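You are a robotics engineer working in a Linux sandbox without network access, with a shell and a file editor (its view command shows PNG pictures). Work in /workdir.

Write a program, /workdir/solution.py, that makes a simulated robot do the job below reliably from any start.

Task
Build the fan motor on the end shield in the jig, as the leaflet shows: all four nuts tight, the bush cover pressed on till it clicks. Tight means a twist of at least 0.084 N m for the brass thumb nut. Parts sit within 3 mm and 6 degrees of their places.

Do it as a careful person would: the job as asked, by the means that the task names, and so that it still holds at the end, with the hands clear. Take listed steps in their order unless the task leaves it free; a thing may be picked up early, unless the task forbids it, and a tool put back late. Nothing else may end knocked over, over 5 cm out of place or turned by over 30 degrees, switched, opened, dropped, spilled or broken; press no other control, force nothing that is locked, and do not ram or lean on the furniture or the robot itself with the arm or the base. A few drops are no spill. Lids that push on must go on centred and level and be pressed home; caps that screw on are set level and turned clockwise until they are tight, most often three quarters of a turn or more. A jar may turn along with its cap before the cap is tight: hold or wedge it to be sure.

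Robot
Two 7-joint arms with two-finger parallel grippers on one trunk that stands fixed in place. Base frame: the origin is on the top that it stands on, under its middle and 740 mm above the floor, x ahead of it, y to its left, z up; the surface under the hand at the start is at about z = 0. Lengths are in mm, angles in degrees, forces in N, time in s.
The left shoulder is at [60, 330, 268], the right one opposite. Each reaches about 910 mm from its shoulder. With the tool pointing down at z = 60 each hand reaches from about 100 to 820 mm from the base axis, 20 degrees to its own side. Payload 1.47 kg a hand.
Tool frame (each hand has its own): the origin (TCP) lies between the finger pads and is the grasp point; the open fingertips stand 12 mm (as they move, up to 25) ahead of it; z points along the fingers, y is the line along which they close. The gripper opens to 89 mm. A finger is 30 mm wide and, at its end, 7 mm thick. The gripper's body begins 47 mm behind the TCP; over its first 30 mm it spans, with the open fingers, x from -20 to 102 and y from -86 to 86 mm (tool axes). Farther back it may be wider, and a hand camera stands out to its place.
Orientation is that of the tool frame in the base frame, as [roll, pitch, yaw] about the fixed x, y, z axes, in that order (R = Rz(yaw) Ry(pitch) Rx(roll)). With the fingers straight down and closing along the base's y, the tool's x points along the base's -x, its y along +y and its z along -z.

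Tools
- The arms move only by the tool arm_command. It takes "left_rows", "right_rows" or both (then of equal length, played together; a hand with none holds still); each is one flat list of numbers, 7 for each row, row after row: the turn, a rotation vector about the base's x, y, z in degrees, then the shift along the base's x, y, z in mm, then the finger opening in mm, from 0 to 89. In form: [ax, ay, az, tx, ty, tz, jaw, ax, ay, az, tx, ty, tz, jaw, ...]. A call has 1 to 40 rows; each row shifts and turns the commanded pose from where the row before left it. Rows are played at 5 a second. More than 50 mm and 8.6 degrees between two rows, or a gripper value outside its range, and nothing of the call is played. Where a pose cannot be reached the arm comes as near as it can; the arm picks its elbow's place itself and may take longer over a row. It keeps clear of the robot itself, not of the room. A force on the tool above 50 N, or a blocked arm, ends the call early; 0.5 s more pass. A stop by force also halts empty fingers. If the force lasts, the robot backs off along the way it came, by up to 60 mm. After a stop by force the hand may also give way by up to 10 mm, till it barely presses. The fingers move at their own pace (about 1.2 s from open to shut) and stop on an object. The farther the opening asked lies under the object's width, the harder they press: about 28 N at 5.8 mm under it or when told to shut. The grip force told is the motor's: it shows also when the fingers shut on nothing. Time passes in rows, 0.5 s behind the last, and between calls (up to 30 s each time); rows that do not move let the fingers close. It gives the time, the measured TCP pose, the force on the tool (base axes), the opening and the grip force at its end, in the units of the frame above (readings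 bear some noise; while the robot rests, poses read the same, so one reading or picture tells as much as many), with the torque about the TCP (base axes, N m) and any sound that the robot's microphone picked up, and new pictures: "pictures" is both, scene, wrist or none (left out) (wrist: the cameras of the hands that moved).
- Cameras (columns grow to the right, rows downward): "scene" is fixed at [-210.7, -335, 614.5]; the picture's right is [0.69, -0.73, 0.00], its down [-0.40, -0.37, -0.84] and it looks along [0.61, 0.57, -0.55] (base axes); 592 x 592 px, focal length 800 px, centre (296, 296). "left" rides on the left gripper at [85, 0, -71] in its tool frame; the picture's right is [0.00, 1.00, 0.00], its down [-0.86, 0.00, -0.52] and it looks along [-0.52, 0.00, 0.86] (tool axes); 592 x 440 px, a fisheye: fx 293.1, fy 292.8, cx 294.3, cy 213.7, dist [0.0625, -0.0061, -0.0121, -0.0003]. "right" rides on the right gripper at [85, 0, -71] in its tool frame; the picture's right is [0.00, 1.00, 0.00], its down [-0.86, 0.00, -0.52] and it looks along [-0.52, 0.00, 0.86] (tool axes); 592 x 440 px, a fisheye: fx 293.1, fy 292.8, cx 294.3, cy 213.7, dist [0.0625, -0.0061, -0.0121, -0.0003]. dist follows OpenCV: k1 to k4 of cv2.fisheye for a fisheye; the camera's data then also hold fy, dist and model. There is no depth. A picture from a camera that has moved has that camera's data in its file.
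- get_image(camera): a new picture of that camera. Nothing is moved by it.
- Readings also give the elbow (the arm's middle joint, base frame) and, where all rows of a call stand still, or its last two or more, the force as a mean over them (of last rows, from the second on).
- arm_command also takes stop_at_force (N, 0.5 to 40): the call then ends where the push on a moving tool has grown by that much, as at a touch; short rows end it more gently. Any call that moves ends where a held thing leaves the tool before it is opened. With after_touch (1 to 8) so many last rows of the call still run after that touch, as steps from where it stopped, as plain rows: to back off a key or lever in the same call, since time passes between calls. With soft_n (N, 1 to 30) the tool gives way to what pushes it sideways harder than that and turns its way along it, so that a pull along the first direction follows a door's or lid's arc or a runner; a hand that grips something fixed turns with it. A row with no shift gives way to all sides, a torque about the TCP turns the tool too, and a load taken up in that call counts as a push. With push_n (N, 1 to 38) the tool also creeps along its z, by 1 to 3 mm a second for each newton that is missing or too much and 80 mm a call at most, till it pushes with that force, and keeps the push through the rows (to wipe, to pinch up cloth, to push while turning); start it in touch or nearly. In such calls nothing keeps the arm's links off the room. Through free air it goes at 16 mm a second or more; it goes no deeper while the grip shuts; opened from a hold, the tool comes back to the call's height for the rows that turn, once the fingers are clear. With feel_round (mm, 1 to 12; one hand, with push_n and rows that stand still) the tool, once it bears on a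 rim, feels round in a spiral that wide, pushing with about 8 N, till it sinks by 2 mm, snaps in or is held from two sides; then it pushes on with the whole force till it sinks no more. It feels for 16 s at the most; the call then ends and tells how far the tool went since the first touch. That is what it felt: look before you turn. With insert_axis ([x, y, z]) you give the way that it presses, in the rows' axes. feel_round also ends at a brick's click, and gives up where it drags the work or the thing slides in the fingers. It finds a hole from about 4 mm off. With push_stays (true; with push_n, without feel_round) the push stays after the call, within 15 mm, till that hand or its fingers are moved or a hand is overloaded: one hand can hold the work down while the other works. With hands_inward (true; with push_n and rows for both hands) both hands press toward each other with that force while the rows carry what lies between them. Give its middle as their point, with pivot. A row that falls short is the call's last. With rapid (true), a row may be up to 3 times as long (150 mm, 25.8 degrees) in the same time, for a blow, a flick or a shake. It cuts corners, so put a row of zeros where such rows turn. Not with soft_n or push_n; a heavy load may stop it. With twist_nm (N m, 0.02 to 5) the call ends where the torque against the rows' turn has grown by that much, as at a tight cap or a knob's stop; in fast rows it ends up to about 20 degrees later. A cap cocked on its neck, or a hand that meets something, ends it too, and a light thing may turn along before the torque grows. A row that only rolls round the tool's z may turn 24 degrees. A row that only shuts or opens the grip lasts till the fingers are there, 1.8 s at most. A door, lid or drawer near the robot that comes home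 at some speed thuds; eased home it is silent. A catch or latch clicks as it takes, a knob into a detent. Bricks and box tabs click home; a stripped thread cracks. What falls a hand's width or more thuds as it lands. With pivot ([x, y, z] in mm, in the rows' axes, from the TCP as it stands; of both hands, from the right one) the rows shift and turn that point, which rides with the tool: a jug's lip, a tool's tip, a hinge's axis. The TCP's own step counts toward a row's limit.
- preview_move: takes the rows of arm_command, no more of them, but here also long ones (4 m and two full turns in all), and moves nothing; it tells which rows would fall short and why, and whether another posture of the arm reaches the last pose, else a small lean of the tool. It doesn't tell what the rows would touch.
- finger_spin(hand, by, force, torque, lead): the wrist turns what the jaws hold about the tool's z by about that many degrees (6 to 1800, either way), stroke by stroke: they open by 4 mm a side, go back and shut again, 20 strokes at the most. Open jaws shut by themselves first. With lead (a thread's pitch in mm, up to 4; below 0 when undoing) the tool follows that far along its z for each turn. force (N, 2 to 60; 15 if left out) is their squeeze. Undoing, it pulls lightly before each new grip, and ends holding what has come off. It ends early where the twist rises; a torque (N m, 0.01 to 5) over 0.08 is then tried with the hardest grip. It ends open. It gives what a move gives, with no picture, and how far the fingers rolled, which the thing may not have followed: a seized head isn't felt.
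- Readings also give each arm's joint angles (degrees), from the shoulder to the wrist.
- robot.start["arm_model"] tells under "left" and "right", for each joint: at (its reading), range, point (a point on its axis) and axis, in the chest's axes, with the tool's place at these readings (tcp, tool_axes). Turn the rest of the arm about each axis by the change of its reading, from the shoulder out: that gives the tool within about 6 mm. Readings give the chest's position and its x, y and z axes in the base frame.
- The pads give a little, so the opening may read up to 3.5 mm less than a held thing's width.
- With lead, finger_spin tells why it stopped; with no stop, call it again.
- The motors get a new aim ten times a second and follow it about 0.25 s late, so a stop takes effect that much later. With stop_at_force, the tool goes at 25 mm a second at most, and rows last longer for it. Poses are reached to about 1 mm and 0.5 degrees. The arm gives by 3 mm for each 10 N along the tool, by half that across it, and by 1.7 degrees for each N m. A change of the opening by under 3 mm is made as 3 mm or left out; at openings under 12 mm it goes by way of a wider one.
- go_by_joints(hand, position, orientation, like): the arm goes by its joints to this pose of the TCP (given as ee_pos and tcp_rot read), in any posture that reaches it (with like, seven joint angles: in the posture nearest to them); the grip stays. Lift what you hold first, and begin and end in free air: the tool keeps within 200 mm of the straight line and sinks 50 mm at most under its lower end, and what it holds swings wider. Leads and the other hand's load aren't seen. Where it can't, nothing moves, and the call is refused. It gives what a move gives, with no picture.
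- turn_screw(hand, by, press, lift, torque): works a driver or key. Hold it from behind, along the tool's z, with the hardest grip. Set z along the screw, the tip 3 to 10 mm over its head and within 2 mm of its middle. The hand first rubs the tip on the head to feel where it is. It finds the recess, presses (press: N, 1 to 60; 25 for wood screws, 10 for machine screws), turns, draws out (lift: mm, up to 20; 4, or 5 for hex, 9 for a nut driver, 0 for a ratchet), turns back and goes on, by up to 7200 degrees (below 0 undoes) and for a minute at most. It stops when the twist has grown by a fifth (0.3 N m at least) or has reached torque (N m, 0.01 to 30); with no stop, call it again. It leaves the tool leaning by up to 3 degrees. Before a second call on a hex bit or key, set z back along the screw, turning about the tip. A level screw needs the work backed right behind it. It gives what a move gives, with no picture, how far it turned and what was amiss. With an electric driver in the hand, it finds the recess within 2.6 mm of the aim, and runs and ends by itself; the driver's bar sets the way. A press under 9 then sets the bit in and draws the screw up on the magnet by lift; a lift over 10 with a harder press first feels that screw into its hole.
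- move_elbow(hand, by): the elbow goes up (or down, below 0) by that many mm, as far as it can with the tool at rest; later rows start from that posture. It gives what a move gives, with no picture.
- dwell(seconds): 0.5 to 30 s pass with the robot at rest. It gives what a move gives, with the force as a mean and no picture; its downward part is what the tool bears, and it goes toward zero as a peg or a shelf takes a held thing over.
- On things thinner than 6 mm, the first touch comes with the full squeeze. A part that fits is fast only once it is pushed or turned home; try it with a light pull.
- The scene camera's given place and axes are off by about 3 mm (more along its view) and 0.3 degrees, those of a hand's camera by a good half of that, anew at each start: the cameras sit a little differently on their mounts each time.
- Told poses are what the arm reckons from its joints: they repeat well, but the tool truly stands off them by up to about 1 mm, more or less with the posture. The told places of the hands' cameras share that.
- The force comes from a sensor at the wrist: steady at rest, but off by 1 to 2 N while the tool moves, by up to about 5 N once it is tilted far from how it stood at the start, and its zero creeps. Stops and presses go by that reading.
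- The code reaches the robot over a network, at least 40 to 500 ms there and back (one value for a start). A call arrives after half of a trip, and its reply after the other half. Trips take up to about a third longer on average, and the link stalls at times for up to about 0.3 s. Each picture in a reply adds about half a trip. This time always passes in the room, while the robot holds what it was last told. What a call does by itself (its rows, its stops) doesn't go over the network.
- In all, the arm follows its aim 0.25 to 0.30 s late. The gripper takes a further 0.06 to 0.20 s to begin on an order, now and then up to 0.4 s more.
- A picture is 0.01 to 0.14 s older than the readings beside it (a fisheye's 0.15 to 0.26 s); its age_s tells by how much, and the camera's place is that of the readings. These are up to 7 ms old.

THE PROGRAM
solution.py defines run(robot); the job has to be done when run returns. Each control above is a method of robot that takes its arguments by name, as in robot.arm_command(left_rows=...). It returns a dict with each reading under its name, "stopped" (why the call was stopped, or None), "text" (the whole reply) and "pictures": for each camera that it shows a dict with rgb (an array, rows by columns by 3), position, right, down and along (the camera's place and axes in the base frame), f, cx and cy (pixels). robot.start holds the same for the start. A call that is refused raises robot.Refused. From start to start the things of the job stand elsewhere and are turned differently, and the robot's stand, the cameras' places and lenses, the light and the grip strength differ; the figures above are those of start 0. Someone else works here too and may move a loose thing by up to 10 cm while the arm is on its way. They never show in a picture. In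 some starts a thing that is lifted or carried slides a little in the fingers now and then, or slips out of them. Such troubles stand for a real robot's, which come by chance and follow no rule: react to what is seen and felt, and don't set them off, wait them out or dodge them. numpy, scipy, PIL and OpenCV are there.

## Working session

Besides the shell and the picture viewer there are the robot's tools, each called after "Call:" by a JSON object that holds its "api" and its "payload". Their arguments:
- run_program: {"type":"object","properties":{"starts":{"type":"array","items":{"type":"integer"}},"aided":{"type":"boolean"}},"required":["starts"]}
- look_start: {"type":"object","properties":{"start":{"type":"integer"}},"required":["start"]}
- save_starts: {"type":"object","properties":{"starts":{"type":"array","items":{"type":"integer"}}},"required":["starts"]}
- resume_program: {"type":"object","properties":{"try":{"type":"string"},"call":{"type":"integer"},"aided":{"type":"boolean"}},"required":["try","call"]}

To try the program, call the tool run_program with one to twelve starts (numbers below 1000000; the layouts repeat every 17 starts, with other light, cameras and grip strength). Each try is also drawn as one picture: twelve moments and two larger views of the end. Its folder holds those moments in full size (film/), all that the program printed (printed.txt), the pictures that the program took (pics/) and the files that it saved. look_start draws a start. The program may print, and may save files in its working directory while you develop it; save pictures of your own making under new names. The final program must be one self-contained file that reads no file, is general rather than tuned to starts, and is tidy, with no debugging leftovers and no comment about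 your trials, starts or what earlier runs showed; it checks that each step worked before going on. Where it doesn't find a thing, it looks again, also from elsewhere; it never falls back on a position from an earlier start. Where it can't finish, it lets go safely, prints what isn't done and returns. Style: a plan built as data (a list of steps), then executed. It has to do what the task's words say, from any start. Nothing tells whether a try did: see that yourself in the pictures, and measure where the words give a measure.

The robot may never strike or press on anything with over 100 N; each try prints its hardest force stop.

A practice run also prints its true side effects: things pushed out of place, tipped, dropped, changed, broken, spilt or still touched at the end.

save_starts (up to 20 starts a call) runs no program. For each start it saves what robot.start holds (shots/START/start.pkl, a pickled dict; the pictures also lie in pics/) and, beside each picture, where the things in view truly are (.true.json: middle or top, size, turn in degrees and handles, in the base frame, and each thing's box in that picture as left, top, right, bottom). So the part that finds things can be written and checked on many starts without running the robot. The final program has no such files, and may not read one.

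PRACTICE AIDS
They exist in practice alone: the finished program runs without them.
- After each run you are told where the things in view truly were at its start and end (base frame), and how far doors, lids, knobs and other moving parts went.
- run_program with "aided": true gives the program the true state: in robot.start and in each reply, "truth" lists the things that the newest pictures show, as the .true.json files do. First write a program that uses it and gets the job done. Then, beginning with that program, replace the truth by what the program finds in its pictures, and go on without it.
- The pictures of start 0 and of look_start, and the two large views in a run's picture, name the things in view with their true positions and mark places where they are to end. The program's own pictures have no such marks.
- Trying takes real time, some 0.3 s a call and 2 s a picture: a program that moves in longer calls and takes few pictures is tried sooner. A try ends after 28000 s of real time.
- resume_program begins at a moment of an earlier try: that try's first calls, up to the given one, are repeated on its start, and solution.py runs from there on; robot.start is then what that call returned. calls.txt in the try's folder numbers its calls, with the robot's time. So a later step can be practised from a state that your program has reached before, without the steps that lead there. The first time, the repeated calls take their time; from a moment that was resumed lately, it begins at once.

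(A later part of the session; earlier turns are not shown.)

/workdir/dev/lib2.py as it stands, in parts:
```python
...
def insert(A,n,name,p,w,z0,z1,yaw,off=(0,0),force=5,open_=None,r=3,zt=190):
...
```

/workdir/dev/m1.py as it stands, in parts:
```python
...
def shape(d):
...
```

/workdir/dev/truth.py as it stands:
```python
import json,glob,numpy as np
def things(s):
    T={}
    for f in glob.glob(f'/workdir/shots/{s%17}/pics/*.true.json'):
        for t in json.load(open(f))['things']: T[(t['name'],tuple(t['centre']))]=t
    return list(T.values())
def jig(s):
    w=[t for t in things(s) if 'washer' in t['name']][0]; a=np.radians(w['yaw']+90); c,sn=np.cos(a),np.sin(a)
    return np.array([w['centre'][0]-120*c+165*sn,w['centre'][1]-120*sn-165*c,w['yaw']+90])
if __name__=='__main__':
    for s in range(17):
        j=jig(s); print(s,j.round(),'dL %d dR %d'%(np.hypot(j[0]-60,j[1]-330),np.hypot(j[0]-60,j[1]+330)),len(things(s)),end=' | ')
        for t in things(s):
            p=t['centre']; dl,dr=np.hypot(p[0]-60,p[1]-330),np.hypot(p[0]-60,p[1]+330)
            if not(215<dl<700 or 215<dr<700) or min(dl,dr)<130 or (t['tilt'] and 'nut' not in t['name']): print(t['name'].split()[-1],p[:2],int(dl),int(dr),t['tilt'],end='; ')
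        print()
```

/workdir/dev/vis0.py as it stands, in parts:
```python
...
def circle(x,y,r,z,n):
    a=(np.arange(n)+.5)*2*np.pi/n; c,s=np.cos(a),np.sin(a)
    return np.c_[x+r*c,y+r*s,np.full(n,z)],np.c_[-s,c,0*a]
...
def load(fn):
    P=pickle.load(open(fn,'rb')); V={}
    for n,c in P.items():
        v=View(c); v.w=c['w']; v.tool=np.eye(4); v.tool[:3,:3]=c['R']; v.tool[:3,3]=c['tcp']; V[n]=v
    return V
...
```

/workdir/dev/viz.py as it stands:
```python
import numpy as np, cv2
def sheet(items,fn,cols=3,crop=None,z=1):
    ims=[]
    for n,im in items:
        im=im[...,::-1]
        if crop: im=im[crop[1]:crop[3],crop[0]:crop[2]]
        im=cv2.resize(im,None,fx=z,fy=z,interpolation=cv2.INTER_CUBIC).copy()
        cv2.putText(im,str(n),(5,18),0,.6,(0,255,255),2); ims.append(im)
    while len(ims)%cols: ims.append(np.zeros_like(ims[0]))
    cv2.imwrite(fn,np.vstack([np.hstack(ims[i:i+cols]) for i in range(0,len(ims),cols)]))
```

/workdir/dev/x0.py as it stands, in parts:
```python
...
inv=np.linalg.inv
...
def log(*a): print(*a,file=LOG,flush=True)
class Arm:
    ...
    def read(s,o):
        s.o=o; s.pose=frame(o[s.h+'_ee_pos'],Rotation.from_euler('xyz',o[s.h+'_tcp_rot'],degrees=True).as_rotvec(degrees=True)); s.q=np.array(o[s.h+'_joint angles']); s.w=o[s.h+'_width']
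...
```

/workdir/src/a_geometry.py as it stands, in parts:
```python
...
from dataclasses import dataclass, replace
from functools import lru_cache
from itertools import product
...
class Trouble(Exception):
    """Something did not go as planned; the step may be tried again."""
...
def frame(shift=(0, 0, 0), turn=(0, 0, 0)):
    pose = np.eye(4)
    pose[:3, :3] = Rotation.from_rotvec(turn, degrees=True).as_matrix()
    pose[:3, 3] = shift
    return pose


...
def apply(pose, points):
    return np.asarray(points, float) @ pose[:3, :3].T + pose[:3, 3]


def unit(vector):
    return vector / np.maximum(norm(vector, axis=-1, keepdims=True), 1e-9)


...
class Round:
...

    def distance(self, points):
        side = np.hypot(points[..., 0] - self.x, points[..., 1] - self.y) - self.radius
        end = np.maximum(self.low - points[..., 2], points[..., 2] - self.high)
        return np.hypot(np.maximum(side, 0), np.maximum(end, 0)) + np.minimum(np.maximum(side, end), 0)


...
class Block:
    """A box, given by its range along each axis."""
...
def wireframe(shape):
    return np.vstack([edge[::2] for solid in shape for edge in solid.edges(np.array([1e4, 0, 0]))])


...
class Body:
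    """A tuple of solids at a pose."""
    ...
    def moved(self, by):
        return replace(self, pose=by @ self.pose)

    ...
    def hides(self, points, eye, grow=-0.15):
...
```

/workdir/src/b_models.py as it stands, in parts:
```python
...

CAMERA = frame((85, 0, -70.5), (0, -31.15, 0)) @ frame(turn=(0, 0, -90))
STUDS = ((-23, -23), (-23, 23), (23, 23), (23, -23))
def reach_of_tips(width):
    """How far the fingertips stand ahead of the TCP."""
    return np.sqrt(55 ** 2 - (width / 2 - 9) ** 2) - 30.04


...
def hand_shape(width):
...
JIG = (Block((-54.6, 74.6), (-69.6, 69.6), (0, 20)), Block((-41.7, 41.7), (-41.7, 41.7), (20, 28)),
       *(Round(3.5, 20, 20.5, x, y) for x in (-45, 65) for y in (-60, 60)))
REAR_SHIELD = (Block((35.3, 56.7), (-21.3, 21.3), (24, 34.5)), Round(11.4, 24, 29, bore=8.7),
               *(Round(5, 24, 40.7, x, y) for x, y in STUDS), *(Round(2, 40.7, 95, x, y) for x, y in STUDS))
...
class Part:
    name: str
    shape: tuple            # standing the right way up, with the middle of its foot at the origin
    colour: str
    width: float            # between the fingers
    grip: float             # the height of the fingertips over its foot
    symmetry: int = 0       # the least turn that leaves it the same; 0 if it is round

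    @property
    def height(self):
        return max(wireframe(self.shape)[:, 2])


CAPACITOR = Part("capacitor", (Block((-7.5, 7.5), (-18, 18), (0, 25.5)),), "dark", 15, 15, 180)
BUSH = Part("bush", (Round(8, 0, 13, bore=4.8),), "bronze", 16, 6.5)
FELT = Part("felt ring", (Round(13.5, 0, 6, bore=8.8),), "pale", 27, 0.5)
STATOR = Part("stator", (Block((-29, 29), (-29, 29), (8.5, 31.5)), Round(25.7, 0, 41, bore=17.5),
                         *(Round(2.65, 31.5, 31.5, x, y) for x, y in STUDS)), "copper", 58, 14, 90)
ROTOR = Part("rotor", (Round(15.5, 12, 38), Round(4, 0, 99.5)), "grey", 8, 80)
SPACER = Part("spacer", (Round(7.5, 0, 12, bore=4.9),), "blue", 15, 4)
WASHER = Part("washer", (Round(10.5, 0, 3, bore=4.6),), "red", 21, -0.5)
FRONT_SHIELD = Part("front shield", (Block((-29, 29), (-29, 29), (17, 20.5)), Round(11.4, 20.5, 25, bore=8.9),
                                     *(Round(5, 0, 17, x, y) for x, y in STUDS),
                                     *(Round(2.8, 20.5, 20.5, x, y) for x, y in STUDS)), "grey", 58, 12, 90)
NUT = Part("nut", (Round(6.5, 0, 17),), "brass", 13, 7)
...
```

View /workdir/dev/a.png

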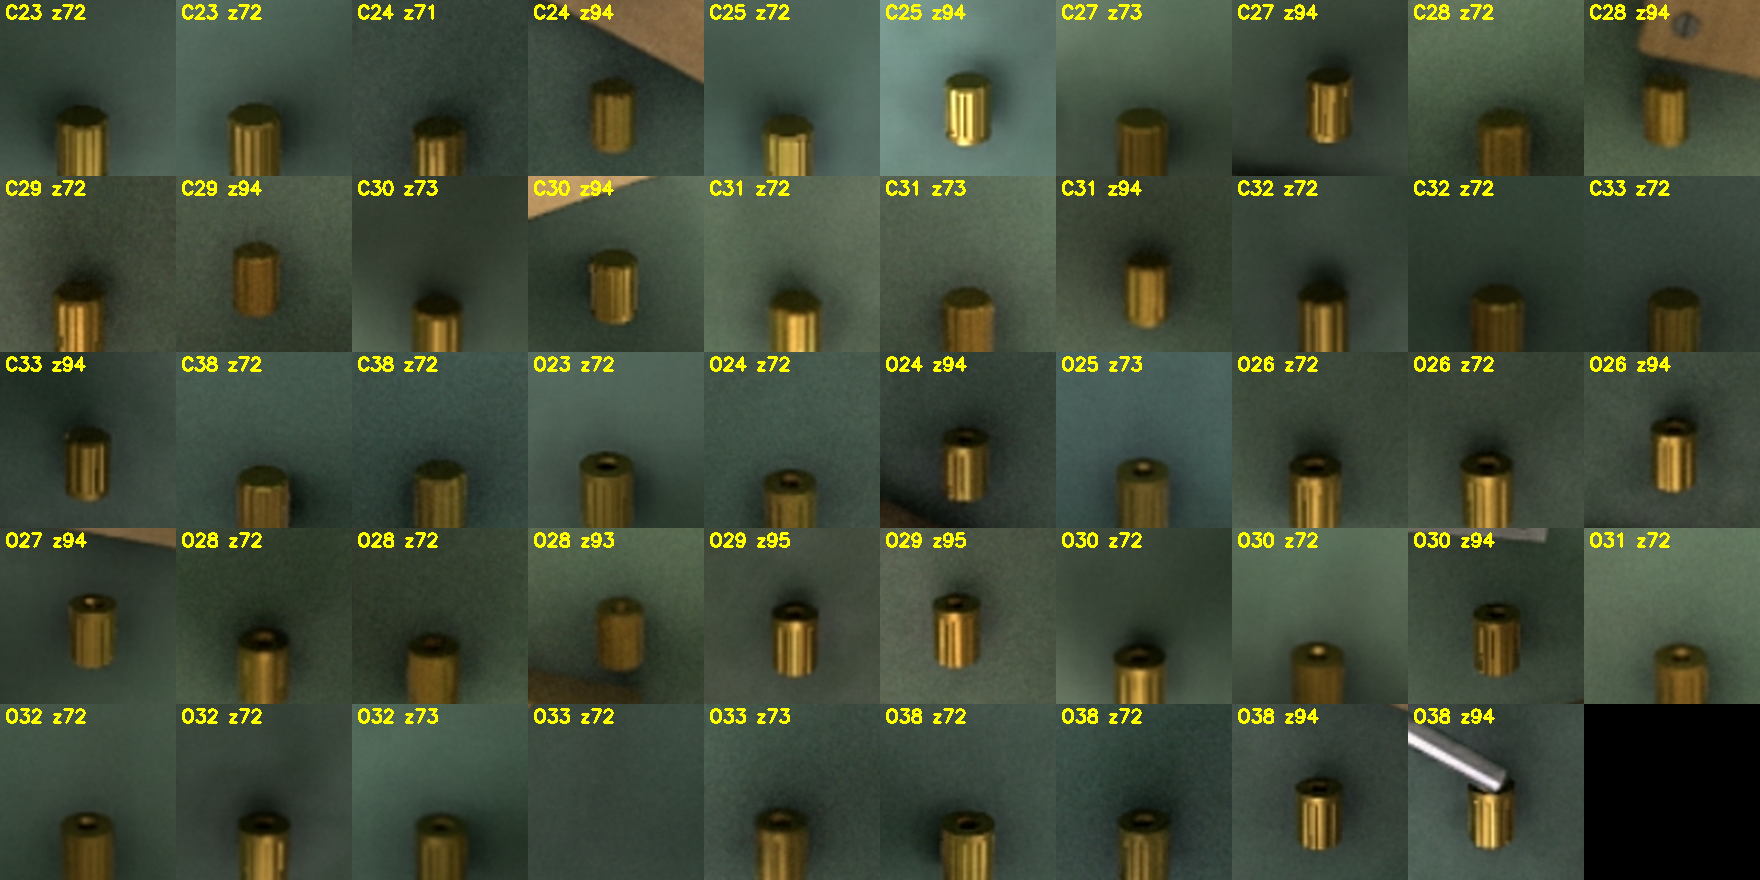

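```bash
cd /workdir && cat > src/c_vision.py <<'E'
# ---------------------------------------------------------------- pictures

TRIALS = np.random.default_rng(0).normal(size=(3000, 6)) * np.linspace(0, 1.3, 3000)[:, None] ** 0.5


def sample(image, pixels):
    pixels = np.atleast_2d(pixels).astype(np.float32)
    grid = pixels.reshape(len(pixels), -1, 2)
    values = cv2.remap(image, grid, None, cv2.INTER_CUBIC, borderMode=cv2.BORDER_REPLICATE)
    return values.reshape(pixels.shape[:-1] + image.shape[2:])


def tone(rgb):
    """Brightness, redness and blueness, all as logarithms."""
    logs = np.log(np.maximum(rgb, 0) + 6)
    return np.stack([logs.mean(-1), logs[..., 0] - logs[..., 1], logs[..., 2] - logs[..., 1]], -1)


class View:
    """A hand camera's picture, and where it was taken from."""

    def __init__(self, picture, tool, width, mount):
        self.rgb = cv2.GaussianBlur(picture["rgb"].astype(np.float32), (0, 0), 0.7)
        self.focal = np.array([picture["f"], picture["fy"]])
        self.middle = np.array([picture["cx"], picture["cy"]])
        self.lens = np.polynomial.Polynomial([0, 1, *np.c_[np.zeros(4), picture["dist"]].ravel()])
        self.tool, self.width = tool, width
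        self.pose = tool @ mount
        self.eye = self.pose[:3, 3]
        self.hand = Body(hand_shape(round(width)), tool)
        self.slopes = [cv2.Sobel(self.rgb, -1, *order, scale=1 / 8) for order in ((1, 0), (0, 1))]

    def project(self, points):
        local = apply(inv(self.pose), points)
        off_axis = np.minimum(np.arctan2(norm(local[..., :2], axis=-1), local[..., 2]), 1.3)
        return self.middle + self.focal * unit(local[..., :2]) * self.lens(off_axis)[..., None]

    def locate(self, pixels, height):
        """Where the rays of these pixels come down to that height."""
        flat = (pixels - self.middle) / self.focal
        angles = np.linspace(0, 1.3, 200)
        off_axis = np.interp(norm(flat, axis=-1, keepdims=True), self.lens(angles), angles)
        ray = np.concatenate([unit(flat) * np.sin(off_axis), np.cos(off_axis)], -1) @ self.pose[:3, :3].T
        return self.eye + ray * (height - self.eye[2]) / np.minimum(ray[..., 2:], -0.05)

    def shows(self, points, blockers=(), margin=1.5):
        pixels = self.project(points)
        shown = (pixels > 3).all(-1) & (pixels < np.array(self.rgb.shape[1::-1]) - 4).all(-1)
        shown &= norm((pixels - self.middle) / self.focal, axis=-1) < 1.12
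        for blocker in blockers:
            shown[shown] = ~blocker.hides(points[shown], self.eye, margin)
        return shown

    @cached_property
    def ground(self):
        """The point of the bench behind every other pixel."""
        rows, columns = np.mgrid[:self.rgb.shape[0]:2, :self.rgb.shape[1]:2]
        return self.locate(np.dstack([columns, rows]) + 0.5, 0)

    def open_ground(self, known):
        """Marks the pixels that show the bench, or something on it other than the known bodies."""
        shown = self.shows(self.ground, [self.hand, *known], 3) & (norm(self.ground - self.eye, axis=-1) < 750)
        return cv2.resize(shown.astype(np.float32), self.rgb.shape[1::-1], interpolation=cv2.INTER_NEAREST)

    def mat_tone(self, ground):
        near = (ground[::2, ::2] > 0) & (norm(self.ground - self.tool[:3, 3] * (1, 1, 0), axis=-1) < 250)
        if near.sum() < 200:
            raise Trouble("the bench is not in view")
        return np.median(tone(self.rgb[::2, ::2][near]), axis=0)

    def edges_near(self, pixels, normals, reach):
        """How strong an edge runs across each normal, in half pixels from -reach to reach."""
        spots = pixels[:, None] + np.arange(-reach, reach + 0.1, 0.5)[:, None] * normals[:, None]
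        across, down = (sample(slope, spots) for slope in self.slopes)
        x, y = normals.T[..., None, None]
        return np.maximum(norm(across * x + down * y, axis=-1) - 0.5 * norm(down * x - across * y, axis=-1), 0)

    def fit(self, body, spread, blockers=(), axes=np.eye(4)):
        """Lays a body's edges on those of the picture. The spread tells how far it may be off along
        and about the axes. Returns the body where it is seen, and the share of its edges found."""
        about = axes.copy()
        about[:3, 3] = body.middle
        spread, state, share = np.array(spread, float), np.zeros(6), 0

        def guess():
            return body.moved(about @ frame(*np.reshape(state * spread, (2, 3))) @ inv(about))

        for reach in (None, 2.5, 2, 1.5, 1.5):
            points, tangents = guess().outline(self.eye)
            shown = self.shows(points, blockers)
            if shown.sum() < 12:
                return body, 0
            points, tangents = points[shown], tangents[shown]
            pixels = self.project(points)
            normals = unit(self.project(points + 0.1 * tangents) - pixels)[:, ::-1] * (-1, 1)
            pull = np.stack([10 * ((self.project(points + 0.1 * axis) - pixels) * normals).sum(1)
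                             for axis in about[:3, :3].T], 1)
            effect = np.c_[pull, np.radians(np.cross(apply(inv(about), points), pull))] * spread
            if reach is None:
                state = self.rough_fit(pixels, normals, effect)
                continue
            offset, trust = self.nearest_edges(pixels, normals, reach)
            step = np.zeros(6)
            for _ in range(6):
                miss = offset - effect @ step
                weight = 3 * trust / (1 + (miss / (0.35 * reach)) ** 2) ** 2
                step += np.linalg.solve(effect.T * weight @ effect + np.eye(6),
                                        effect.T @ (weight * miss) - state - step)
            state = state + step
            share = np.mean(trust * (abs(offset - effect @ step) < 0.8))
        return guess(), share

    def rough_fit(self, pixels, normals, effect):
        reach = int(np.clip(3 * norm(effect, axis=1).max(), 3, 30))
        strength = self.edges_near(pixels, normals, reach)
        strength = (strength / (cv2.dilate(strength, np.ones((1, 9))) + 2)) ** 2
        places = np.clip(np.rint(2 * (TRIALS @ effect.T + reach)).astype(int), 0, 4 * reach)
        votes = strength[np.arange(len(pixels)), places].mean(1)
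        return TRIALS[np.argmax(votes - 0.005 * (TRIALS ** 2 * effect.any(0)).sum(1))]

    def nearest_edges(self, pixels, normals, reach):
        strength = self.edges_near(pixels, normals, reach + 0.5)
        before, here, after = strength[:, :-2], strength[:, 1:-1], strength[:, 2:]
        offsets = np.arange(-reach, reach + 0.1, 0.5)
        peaks = here * (here >= before) * (here > after)
        best = np.arange(len(pixels)), np.argmax(peaks * np.exp(-(offsets / reach) ** 2), axis=1)
        between = 0.25 * (before - after)[best] / np.minimum((before + after - 2 * here)[best], -1e-6)
        return offsets[best[1]] + np.clip(between, -0.25, 0.25), peaks[best] ** 2 / (peaks[best] ** 2 + 9)
E
python - <<'E'
import re
p='/workdir/src/a_geometry.py'; s=open(p).read()
s=s.replace("from functools import lru_cache","from functools import cached_property, lru_cache")
s=s.replace('''    def distance(self, points):
        local = apply(inv(self.pose), points)
''','''    @property
    def middle(self):
        points = wireframe(self.shape)
        return apply(self.pose, (points.min(0) + points.max(0)) / 2)

    def outline(self, eye):
        """Points on the edges that face the eye, and the way that the edges run there."""
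        edges = [apply(self.pose, edge) for solid in self.shape for edge in solid.edges(apply(inv(self.pose), eye))]
        points = np.vstack([edge[1:-1] for edge in edges])
        tangents = unit(np.vstack([edge[2:] - edge[:-2] for edge in edges]))
        shown = ~self.hides(points, eye)
        return points[shown], tangents[shown]

    def distance(self, points):
        local = apply(inv(self.pose), points)
''')
open(p,'w').write(s)
E
cat > dev/T.py <<'E'
import sys,pickle,glob,os,time; sys.path.insert(0,'/workdir/dev')
for f in sorted(glob.glob('/workdir/src/*.py')): exec(compile(open(f).read(),f,'exec'))
from viz import sheet
import truth as TR
np.set_printoptions(precision=2,suppress=True,linewidth=200)
NAMES={'bronze bush':BUSH,'wound stator':STATOR,'cage rotor':ROTOR,'blue spacer':SPACER,'front end shield':FRONT_SHIELD,'white shaft collar':COLLAR,'box capacitor':CAPACITOR,'brass thumb nut':NUT,'black bush cover':COVER,'felt oil ring':FELT,'red fibre washer':WASHER}
def true_pose(t):
    p=NAMES[t['name']]; h=t['size'][2]
    if t['tilt']>45: return frame(t['centre'],(0,0,t['yaw']))@frame(turn=(0,-90,0))@frame((0,0,-h/2))
    return frame((*t['centre'][:2],t['foot_top_z'][0]),(0,0,t['yaw']+(90 if p is CAPACITOR else 0)))
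def sets():
    for d in sorted(glob.glob('/workdir/runs/01[03]_start*')): yield int(d.split('start')[1]),pickle.load(open(d+'/P.pkl','rb'))
def mk(c,mount=None): return View(c,c['tool'],c['w'],CAMERA if mount is None else mount)
def overlay(v,bodies,size=300,pad=10,col=((0,255,255),(255,0,255)),blockers=()):
    uv=[v.project(p[v.shows(p,blockers)]) for p in (b.outline(v.eye)[0] for b in bodies)]; a=np.vstack(uv)
    if not len(a): return np.zeros((size,size,3),np.uint8)
    lo,hi=a.min(0)-pad,a.max(0)+pad; c=(lo+hi)/2; h=max(hi-lo)/2; k=size/(2*h); A=np.array([[k,0,-k*(c[0]-h)],[0,k,-k*(c[1]-h)]])
    im=cv2.warpAffine(v.rgb,A,(size,size),flags=cv2.INTER_CUBIC); im=(255*(np.clip(im,0,255)/255.)**.7).astype(np.uint8)
    for i,u in enumerate(uv):
        for p in u: cv2.circle(im,tuple(np.round((A@[*p,1])*16).astype(int)),10,col[i%len(col)],-1,cv2.LINE_AA,4)
    return im
E
cat > dev/t1.py <<'E'
exec(open('/workdir/dev/T.py').read())
def pads(w):
    h,t=w/2+.15,reach_of_tips(w)
    return tuple(Block((-14.9,15.6),y,(t-38,t-1.9)) for y in ((h,h+7),(-h-7,-h)))
its=[]
for s,P in sets():
    if s in (23,30):
        for n in ('l-15','c6','c3'):
            v=mk(P[n]); its.append((n,overlay(v,[Body(pads(v.width),v.tool),Body(v.hand.shape[:8],v.tool)],600,4)))
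    for h in ('l-15','r15'):
        c=P[h]; told=np.eye(4); told[:3,:3]=np.array([c['right'],c['down'],c['along']]).T; told[:3,3]=c['position']
        D=inv(c['tool'])@told; print(s,h,D[:3,3]-CAMERA[:3,3],Rotation.from_matrix(D[:3,:3]@CAMERA[:3,:3].T).as_rotvec(degrees=True),c['f'],c['cx'],c['cy'],c['dist'][:2]*100,end=' | ') if s<24 else 0
    print() if s<24 else 0
sheet(its,'/workdir/dev/a.png')
E
python dev/t1.py
```

```text
17 l-15 [0.44 0.18 0.54] [-93.13  -0.12 154.02] 293.1 294.3 213.7 [ 6.25 -0.61] | 17 r15 [-0.34 -0.16 -0.42] [-93.04  -0.07 154.05] 293.1 294.3 213.7 [ 6.25 -0.61] | 
18 l-15 [-0.21 -0.59  0.47] [  93.25   -0.07 -153.93] 293.1 294.3 213.7 [ 6.25 -0.61] | 18 r15 [ 0.3   0.6  -0.12] [-93.2   -0.04 153.91] 293.1 294.3 213.7 [ 6.25 -0.61] | 
19 l-15 [-0.67 -0.43  0.54] [-92.99   0.09 154.09] 293.1 294.3 213.7 [ 6.25 -0.61] | 19 r15 [ 0.64  0.43 -0.16] [  93.04   -0.01 -154.07] 293.1 294.3 213.7 [ 6.25 -0.61] | 
20 l-15 [0.34 0.07 0.41] [  93.02    0.08 -154.09] 293.1 294.3 213.7 [ 6.25 -0.61] | 20 r15 [-0.41 -0.51 -0.1 ] [  92.94    0.05 -154.13] 293.1 294.3 213.7 [ 6.25 -0.61] | 
21 l-15 [ 0.16 -0.01  0.56] [-93.13  -0.03 154.03] 293.1 294.3 213.7 [ 6.25 -0.61] | 21 r15 [-0.59  0.21 -0.36] [-93.11  -0.19 153.98] 293.1 294.3 213.7 [ 6.25 -0.61] | 
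22 l-15 [ 0.3  -0.13  0.58] [  93.03   -0.17 -154.01] 293.1 294.3 213.7 [ 6.25 -0.61] | 22 r15 [-0.4   0.03 -0.2 ] [  93.08   -0.08 -153.99] 293.1 294.3 213.7 [ 6.25 -0.61] | 
23 l-15 [0.31 0.49 0.5 ] [  93.09   -0.05 -154.04] 293.1 294.3 213.7 [ 6.25 -0.61] | 23 r15 [-0.58 -0.59 -0.15] [-93.04  -0.01 154.08] 293.1 294.3 213.7 [ 6.25 -0.61] | 
```

View /workdir/dev/a.png

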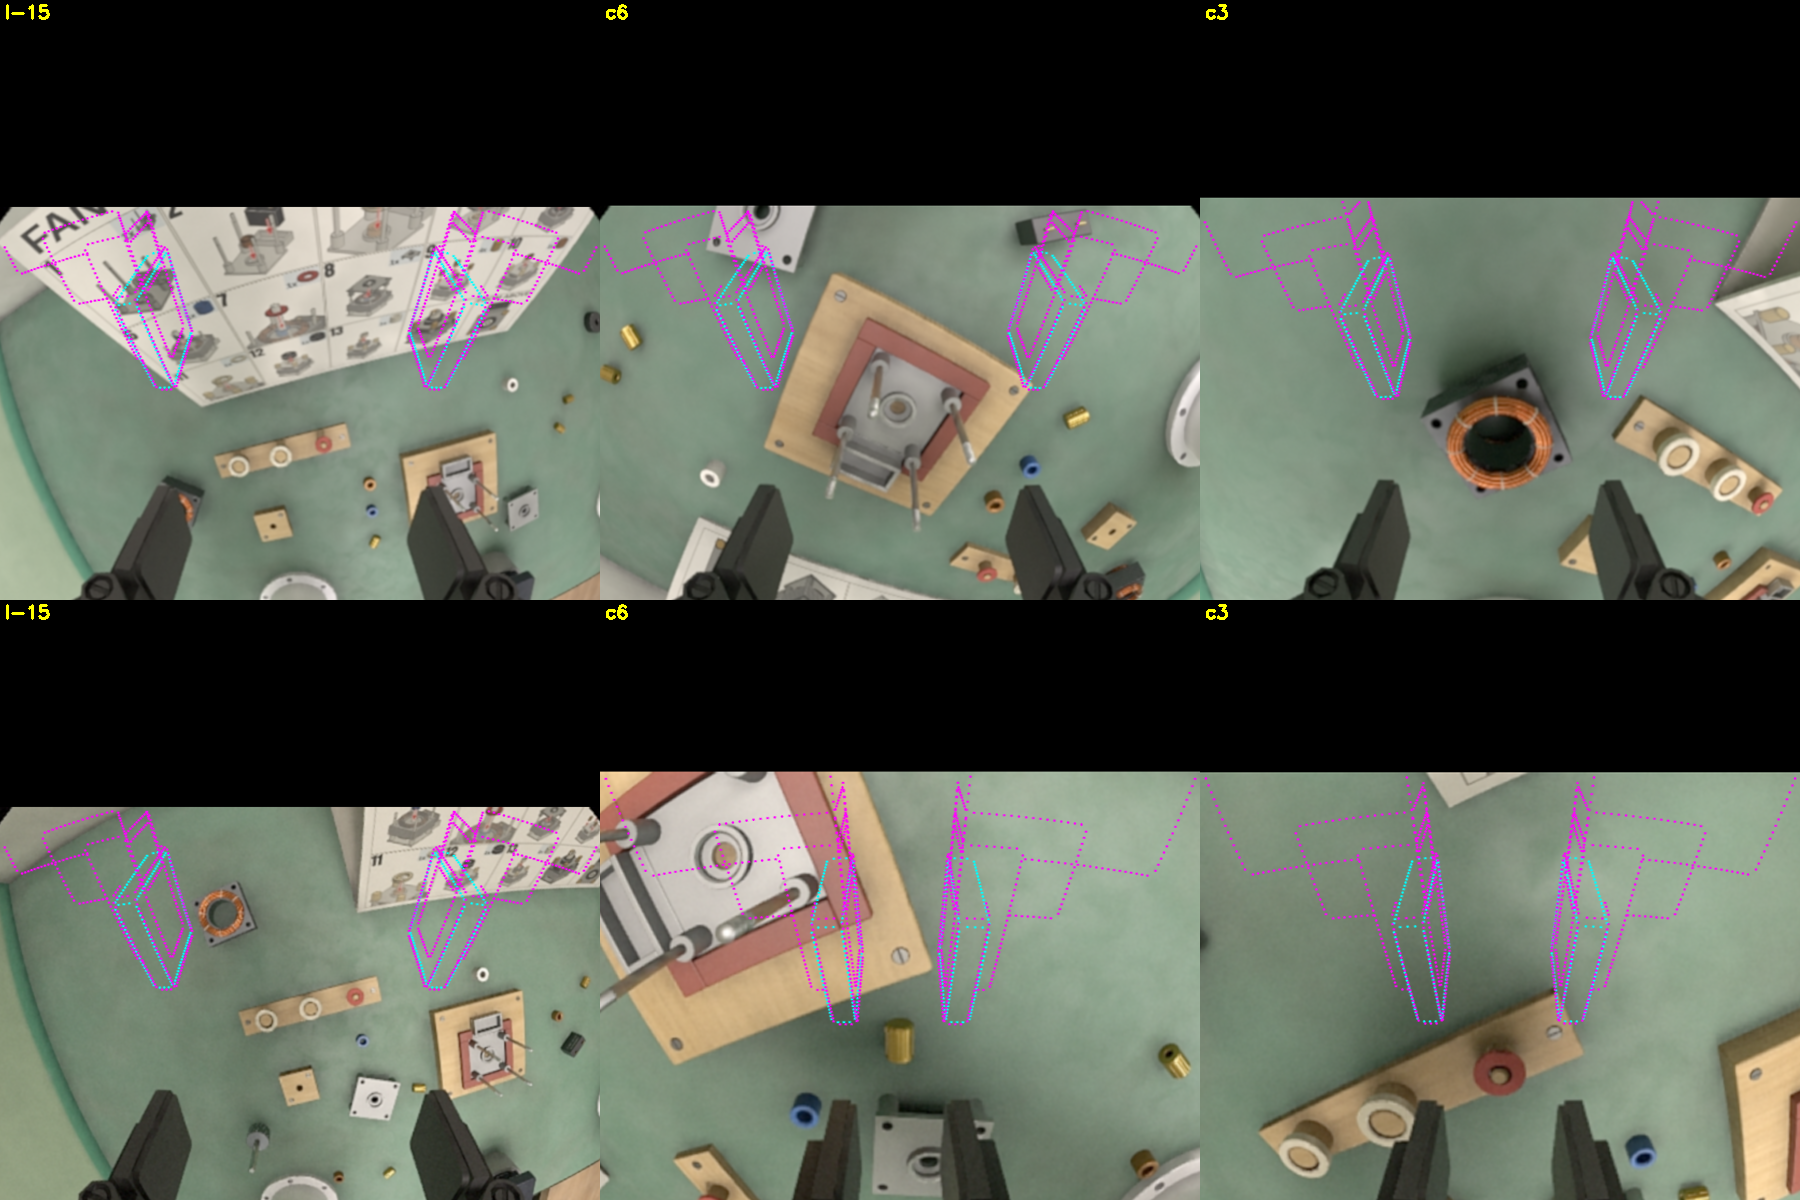

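```bash
cd /workdir && sed -i 's/frame(turn=(0, 0, -90))$/frame(turn=(0, 0, 90))/' src/b_models.py && cat > dev/t2.py <<'E'
exec(open('/workdir/dev/T.py').read())
from scipy.optimize import least_squares
def pads(w):
    h,t=w/2+.15,reach_of_tips(w)
    return tuple(Block((-14.9,15.6),y,(t-38,t-1.9)) for y in ((h,h+7),(-h-7,-h)))
its=[]; out={}
for s,P in sets():
    if s<23: continue
    J=P['J']
    for h in ('left','right'):
        cs=[c for n,c in P.items() if n[0]=='c' and c['hand']==h and c['of']['name']=='jig']
        if len(cs)<3: continue
        c=cs[0]; told=np.eye(4); told[:3,:3]=np.array([c['right'],c['down'],c['along']]).T; told[:3,3]=c['position']
        D=inv(c['tool'])@told
        fits=[mk(c).fit(Body(JIG+REAR_SHIELD,J),(2,2,2,0,0,1),[mk(c).hand]) for c in cs]
        A=np.vstack([np.c_[np.eye(3)[:2].T[:2],np.zeros(2),np.zeros(2)]*0 for c in cs])
        A=np.vstack([np.c_[np.eye(2),-c['tool'][:2,:2]] for c in cs]); b=np.concatenate([f[0].pose[:2,3] for f in fits])
        x=np.linalg.lstsq(A,b,rcond=None)[0]
        ff=[]
        for n,c in P.items():
            if n[0]==h[0] and n[0] in 'lr':
                v=mk(c); f,q=v.fit(Body(pads(v.width),v.tool),(1,1,1,0,0,0),axes=v.tool); ff.append(-(inv(v.tool)@f.pose)[:3,3])
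        print(s,h[0],'told',D[:3,3]-CAMERA[:3,3],Rotation.from_matrix(D[:3,:3]@CAMERA[:3,:3].T).as_rotvec(degrees=True),'spin',x[2:],'z',np.mean([f[0].pose[2,3] for f in fits]).round(2),'res',abs(A@x-b).max().round(2),'jig',x[:2]-J[:2,3],'q',np.mean([f[1] for f in fits]).round(2),'fing',np.mean(ff,0),np.std(ff,0).max().round(2))
        if s in (23,30) and h=='left':
            for c,f in zip(cs[:2],fits): v=mk(c); its.append((s,overlay(v,[f[0]],600,4,blockers=[v.hand])))
            v=mk(cs[2]); its.append((s,overlay(v,[Body(pads(v.width),v.tool),Body(v.hand.shape[:8],v.tool)],600,4)))
sheet(its,'/workdir/dev/a.png')
E
time python dev/t2.py
```

```text
23 l told [ 0.12 -0.27  0.7 ] [ 0.06  0.01 -0.05] spin [1.27 0.57] z -2.89 res 0.26 jig [0.44 0.23] q 0.77 fing [ 0.12  0.37 -0.6 ] 1.06
23 r told [-0.46 -0.2  -0.05] [-0.03  0.05  0.01] spin [-1.24  1.9 ] z -0.91 res 0.15 jig [-0.77  0.15] q 0.75 fing [-1.27  1.43  0.54] 0.01
24 l told [-0.48  0.15  0.59] [0.08 0.04 0.09] spin [1.19 0.37] z 0.77 res 0.11 jig [0.3  0.14] q 0.78 fing [0.74 0.31 0.53] 0.02
24 r told [0.43 0.59 0.05] [ 0.03 -0.01  0.05] spin [-1.61  1.7 ] z 0.04 res 0.13 jig [ 0.12 -0.26] q 0.75 fing [-1.92  1.71  0.18] 0.02
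25 l told [-0.43 -0.17  0.4 ] [-0.1  -0.04 -0.22] spin [1.54 0.03] z -2.89 res 0.08 jig [-0.23  0.76] q 0.77 fing [ 1.11  0.06 -1.33] 0.02
25 r told [ 0.05  0.67 -0.3 ] [ 0.04 -0.08 -0.15] spin [-0.4   0.36] z -0.66 res 0.1 jig [-0.21  0.53] q 0.76 fing [-0.48  0.31  0.34] 0.03
26 l told [-0.33 -0.11  0.4 ] [-0.02  0.07 -0.05] spin [-1.5  -1.45] z -0.64 res 0.17 jig [-0.11  0.26] q 0.77 fing [-1.99 -1.41 -0.66] 0.02
26 r told [ 0.31  0.71 -0.15] [ 0.02 -0.    0.02] spin [-1.73  1.62] z -1.62 res 0.22 jig [-0.13  0.29] q 0.77 fing [-1.65  1.56 -0.34] 0.05
27 l told [0.39 0.39 0.2 ] [ 0.08 -0.12  0.02] spin [-1.25 -1.9 ] z -0.83 res 0.13 jig [-0.16 -0.38] q 0.79 fing [-1.68 -2.05 -0.9 ] 0.02
27 r told [ 0.21 -0.52 -0.05] [0.14 0.11 0.02] spin [0.8  0.71] z -3.31 res 0.07 jig [-0.28 -0.43] q 0.78 fing [ 0.49  0.98 -2.01] 0.05
28 l told [-0.66  0.02  0.55] [ 0.04 -0.03 -0.  ] spin [ 0.23 -0.22] z -2.63 res 0.02 jig [0.15 0.16] q 0.7 fing [-0.26 -0.12 -1.41] 0.07
28 r told [ 0.31  0.22 -0.15] [-0.01  0.06 -0.03] spin [1.19 0.65] z 0.15 res 0.05 jig [-0.81  0.42] q 0.76 fing [1.06 0.47 0.83] 0.01
29 l told [-0.15  0.12  0.3 ] [-0.06  0.06 -0.03] spin [0.25 0.43] z 0.81 res 0.16 jig [ 0.09 -0.41] q 0.75 fing [-0.03  0.29  0.63] 0.01
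29 r told [ 0.61 -0.16  0.  ] [-0.12 -0.04  0.04] spin [-1.8   2.29] z -0.64 res 0.08 jig [-0.08 -0.1 ] q 0.76 fing [-1.86  1.89 -0.71] 0.02
30 l told [0.8  0.11 0.65] [0.   0.13 0.02] spin [0.84 0.04] z -1.01 res 0.08 jig [-0.27  0.17] q 0.81 fing [ 0.91 -0.15 -0.78] 0.02
30 r told [ 0.07 -0.93 -0.15] [-0.08 -0.01  0.  ] spin [2.02 0.58] z -0.18 res 0.24 jig [-0.84  0.01] q 0.76 fing [1.39 0.58 1.5 ] 0.02
31 l told [ 0.26 -0.87  0.7 ] [ 0.02 -0.06 -0.08] spin [ 0.42 -1.35] z 0.28 res 0.12 jig [-0.01 -0.68] q 0.73 fing [ 0.25 -1.52  0.81] 0.56
31 r told [-0.58  0.25 -0.09] [ 0.07  0.06 -0.04] spin [ 1.48 -0.2 ] z -1.73 res 0.22 jig [-0.61 -0.38] q 0.78 fing [ 1.24 -0.13 -0.61] 0.02
32 l told [-0.36  0.09  0.56] [ 0.09 -0.04 -0.01] spin [ 0.3  -0.52] z -2.11 res 0.09 jig [ 0.06 -0.03] q 0.7 fing [ 0.02 -0.53 -0.75] 0.02
33 l told [ 0.52 -0.26  0.75] [0.08 0.12 0.03] spin [ 0.45 -0.34] z -1.58 res 0.06 jig [-0.53  0.51] q 0.78 fing [ 0.13 -0.2  -0.1 ] 0.03
33 r told [-0.51 -0.35 -0.2 ] [-0.12  0.07 -0.  ] spin [-1.64  2.26] z 0.57 res 0.17 jig [-0.05 -0.28] q 0.73 fing [-1.63  2.21  1.  ] 0.05
38 l told [0.37 0.39 0.6 ] [-0.01 -0.02  0.04] spin [0.74 0.02] z -1.36 res 0.04 jig [-0.24  0.53] q 0.78 fing [ 0.63 -0.1  -0.61] 0.64
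38 r told [ 0.33 -0.33 -0.2 ] [0.03 0.02 0.04] spin [-0.64  0.21] z -0.93 res 0.05 jig [-0.36  0.37] q 0.77 fing [-0.79 -0.27 -0.51] 0.65
real	0m9.336s
user	0m15.145s
sys	0m0.357s
```

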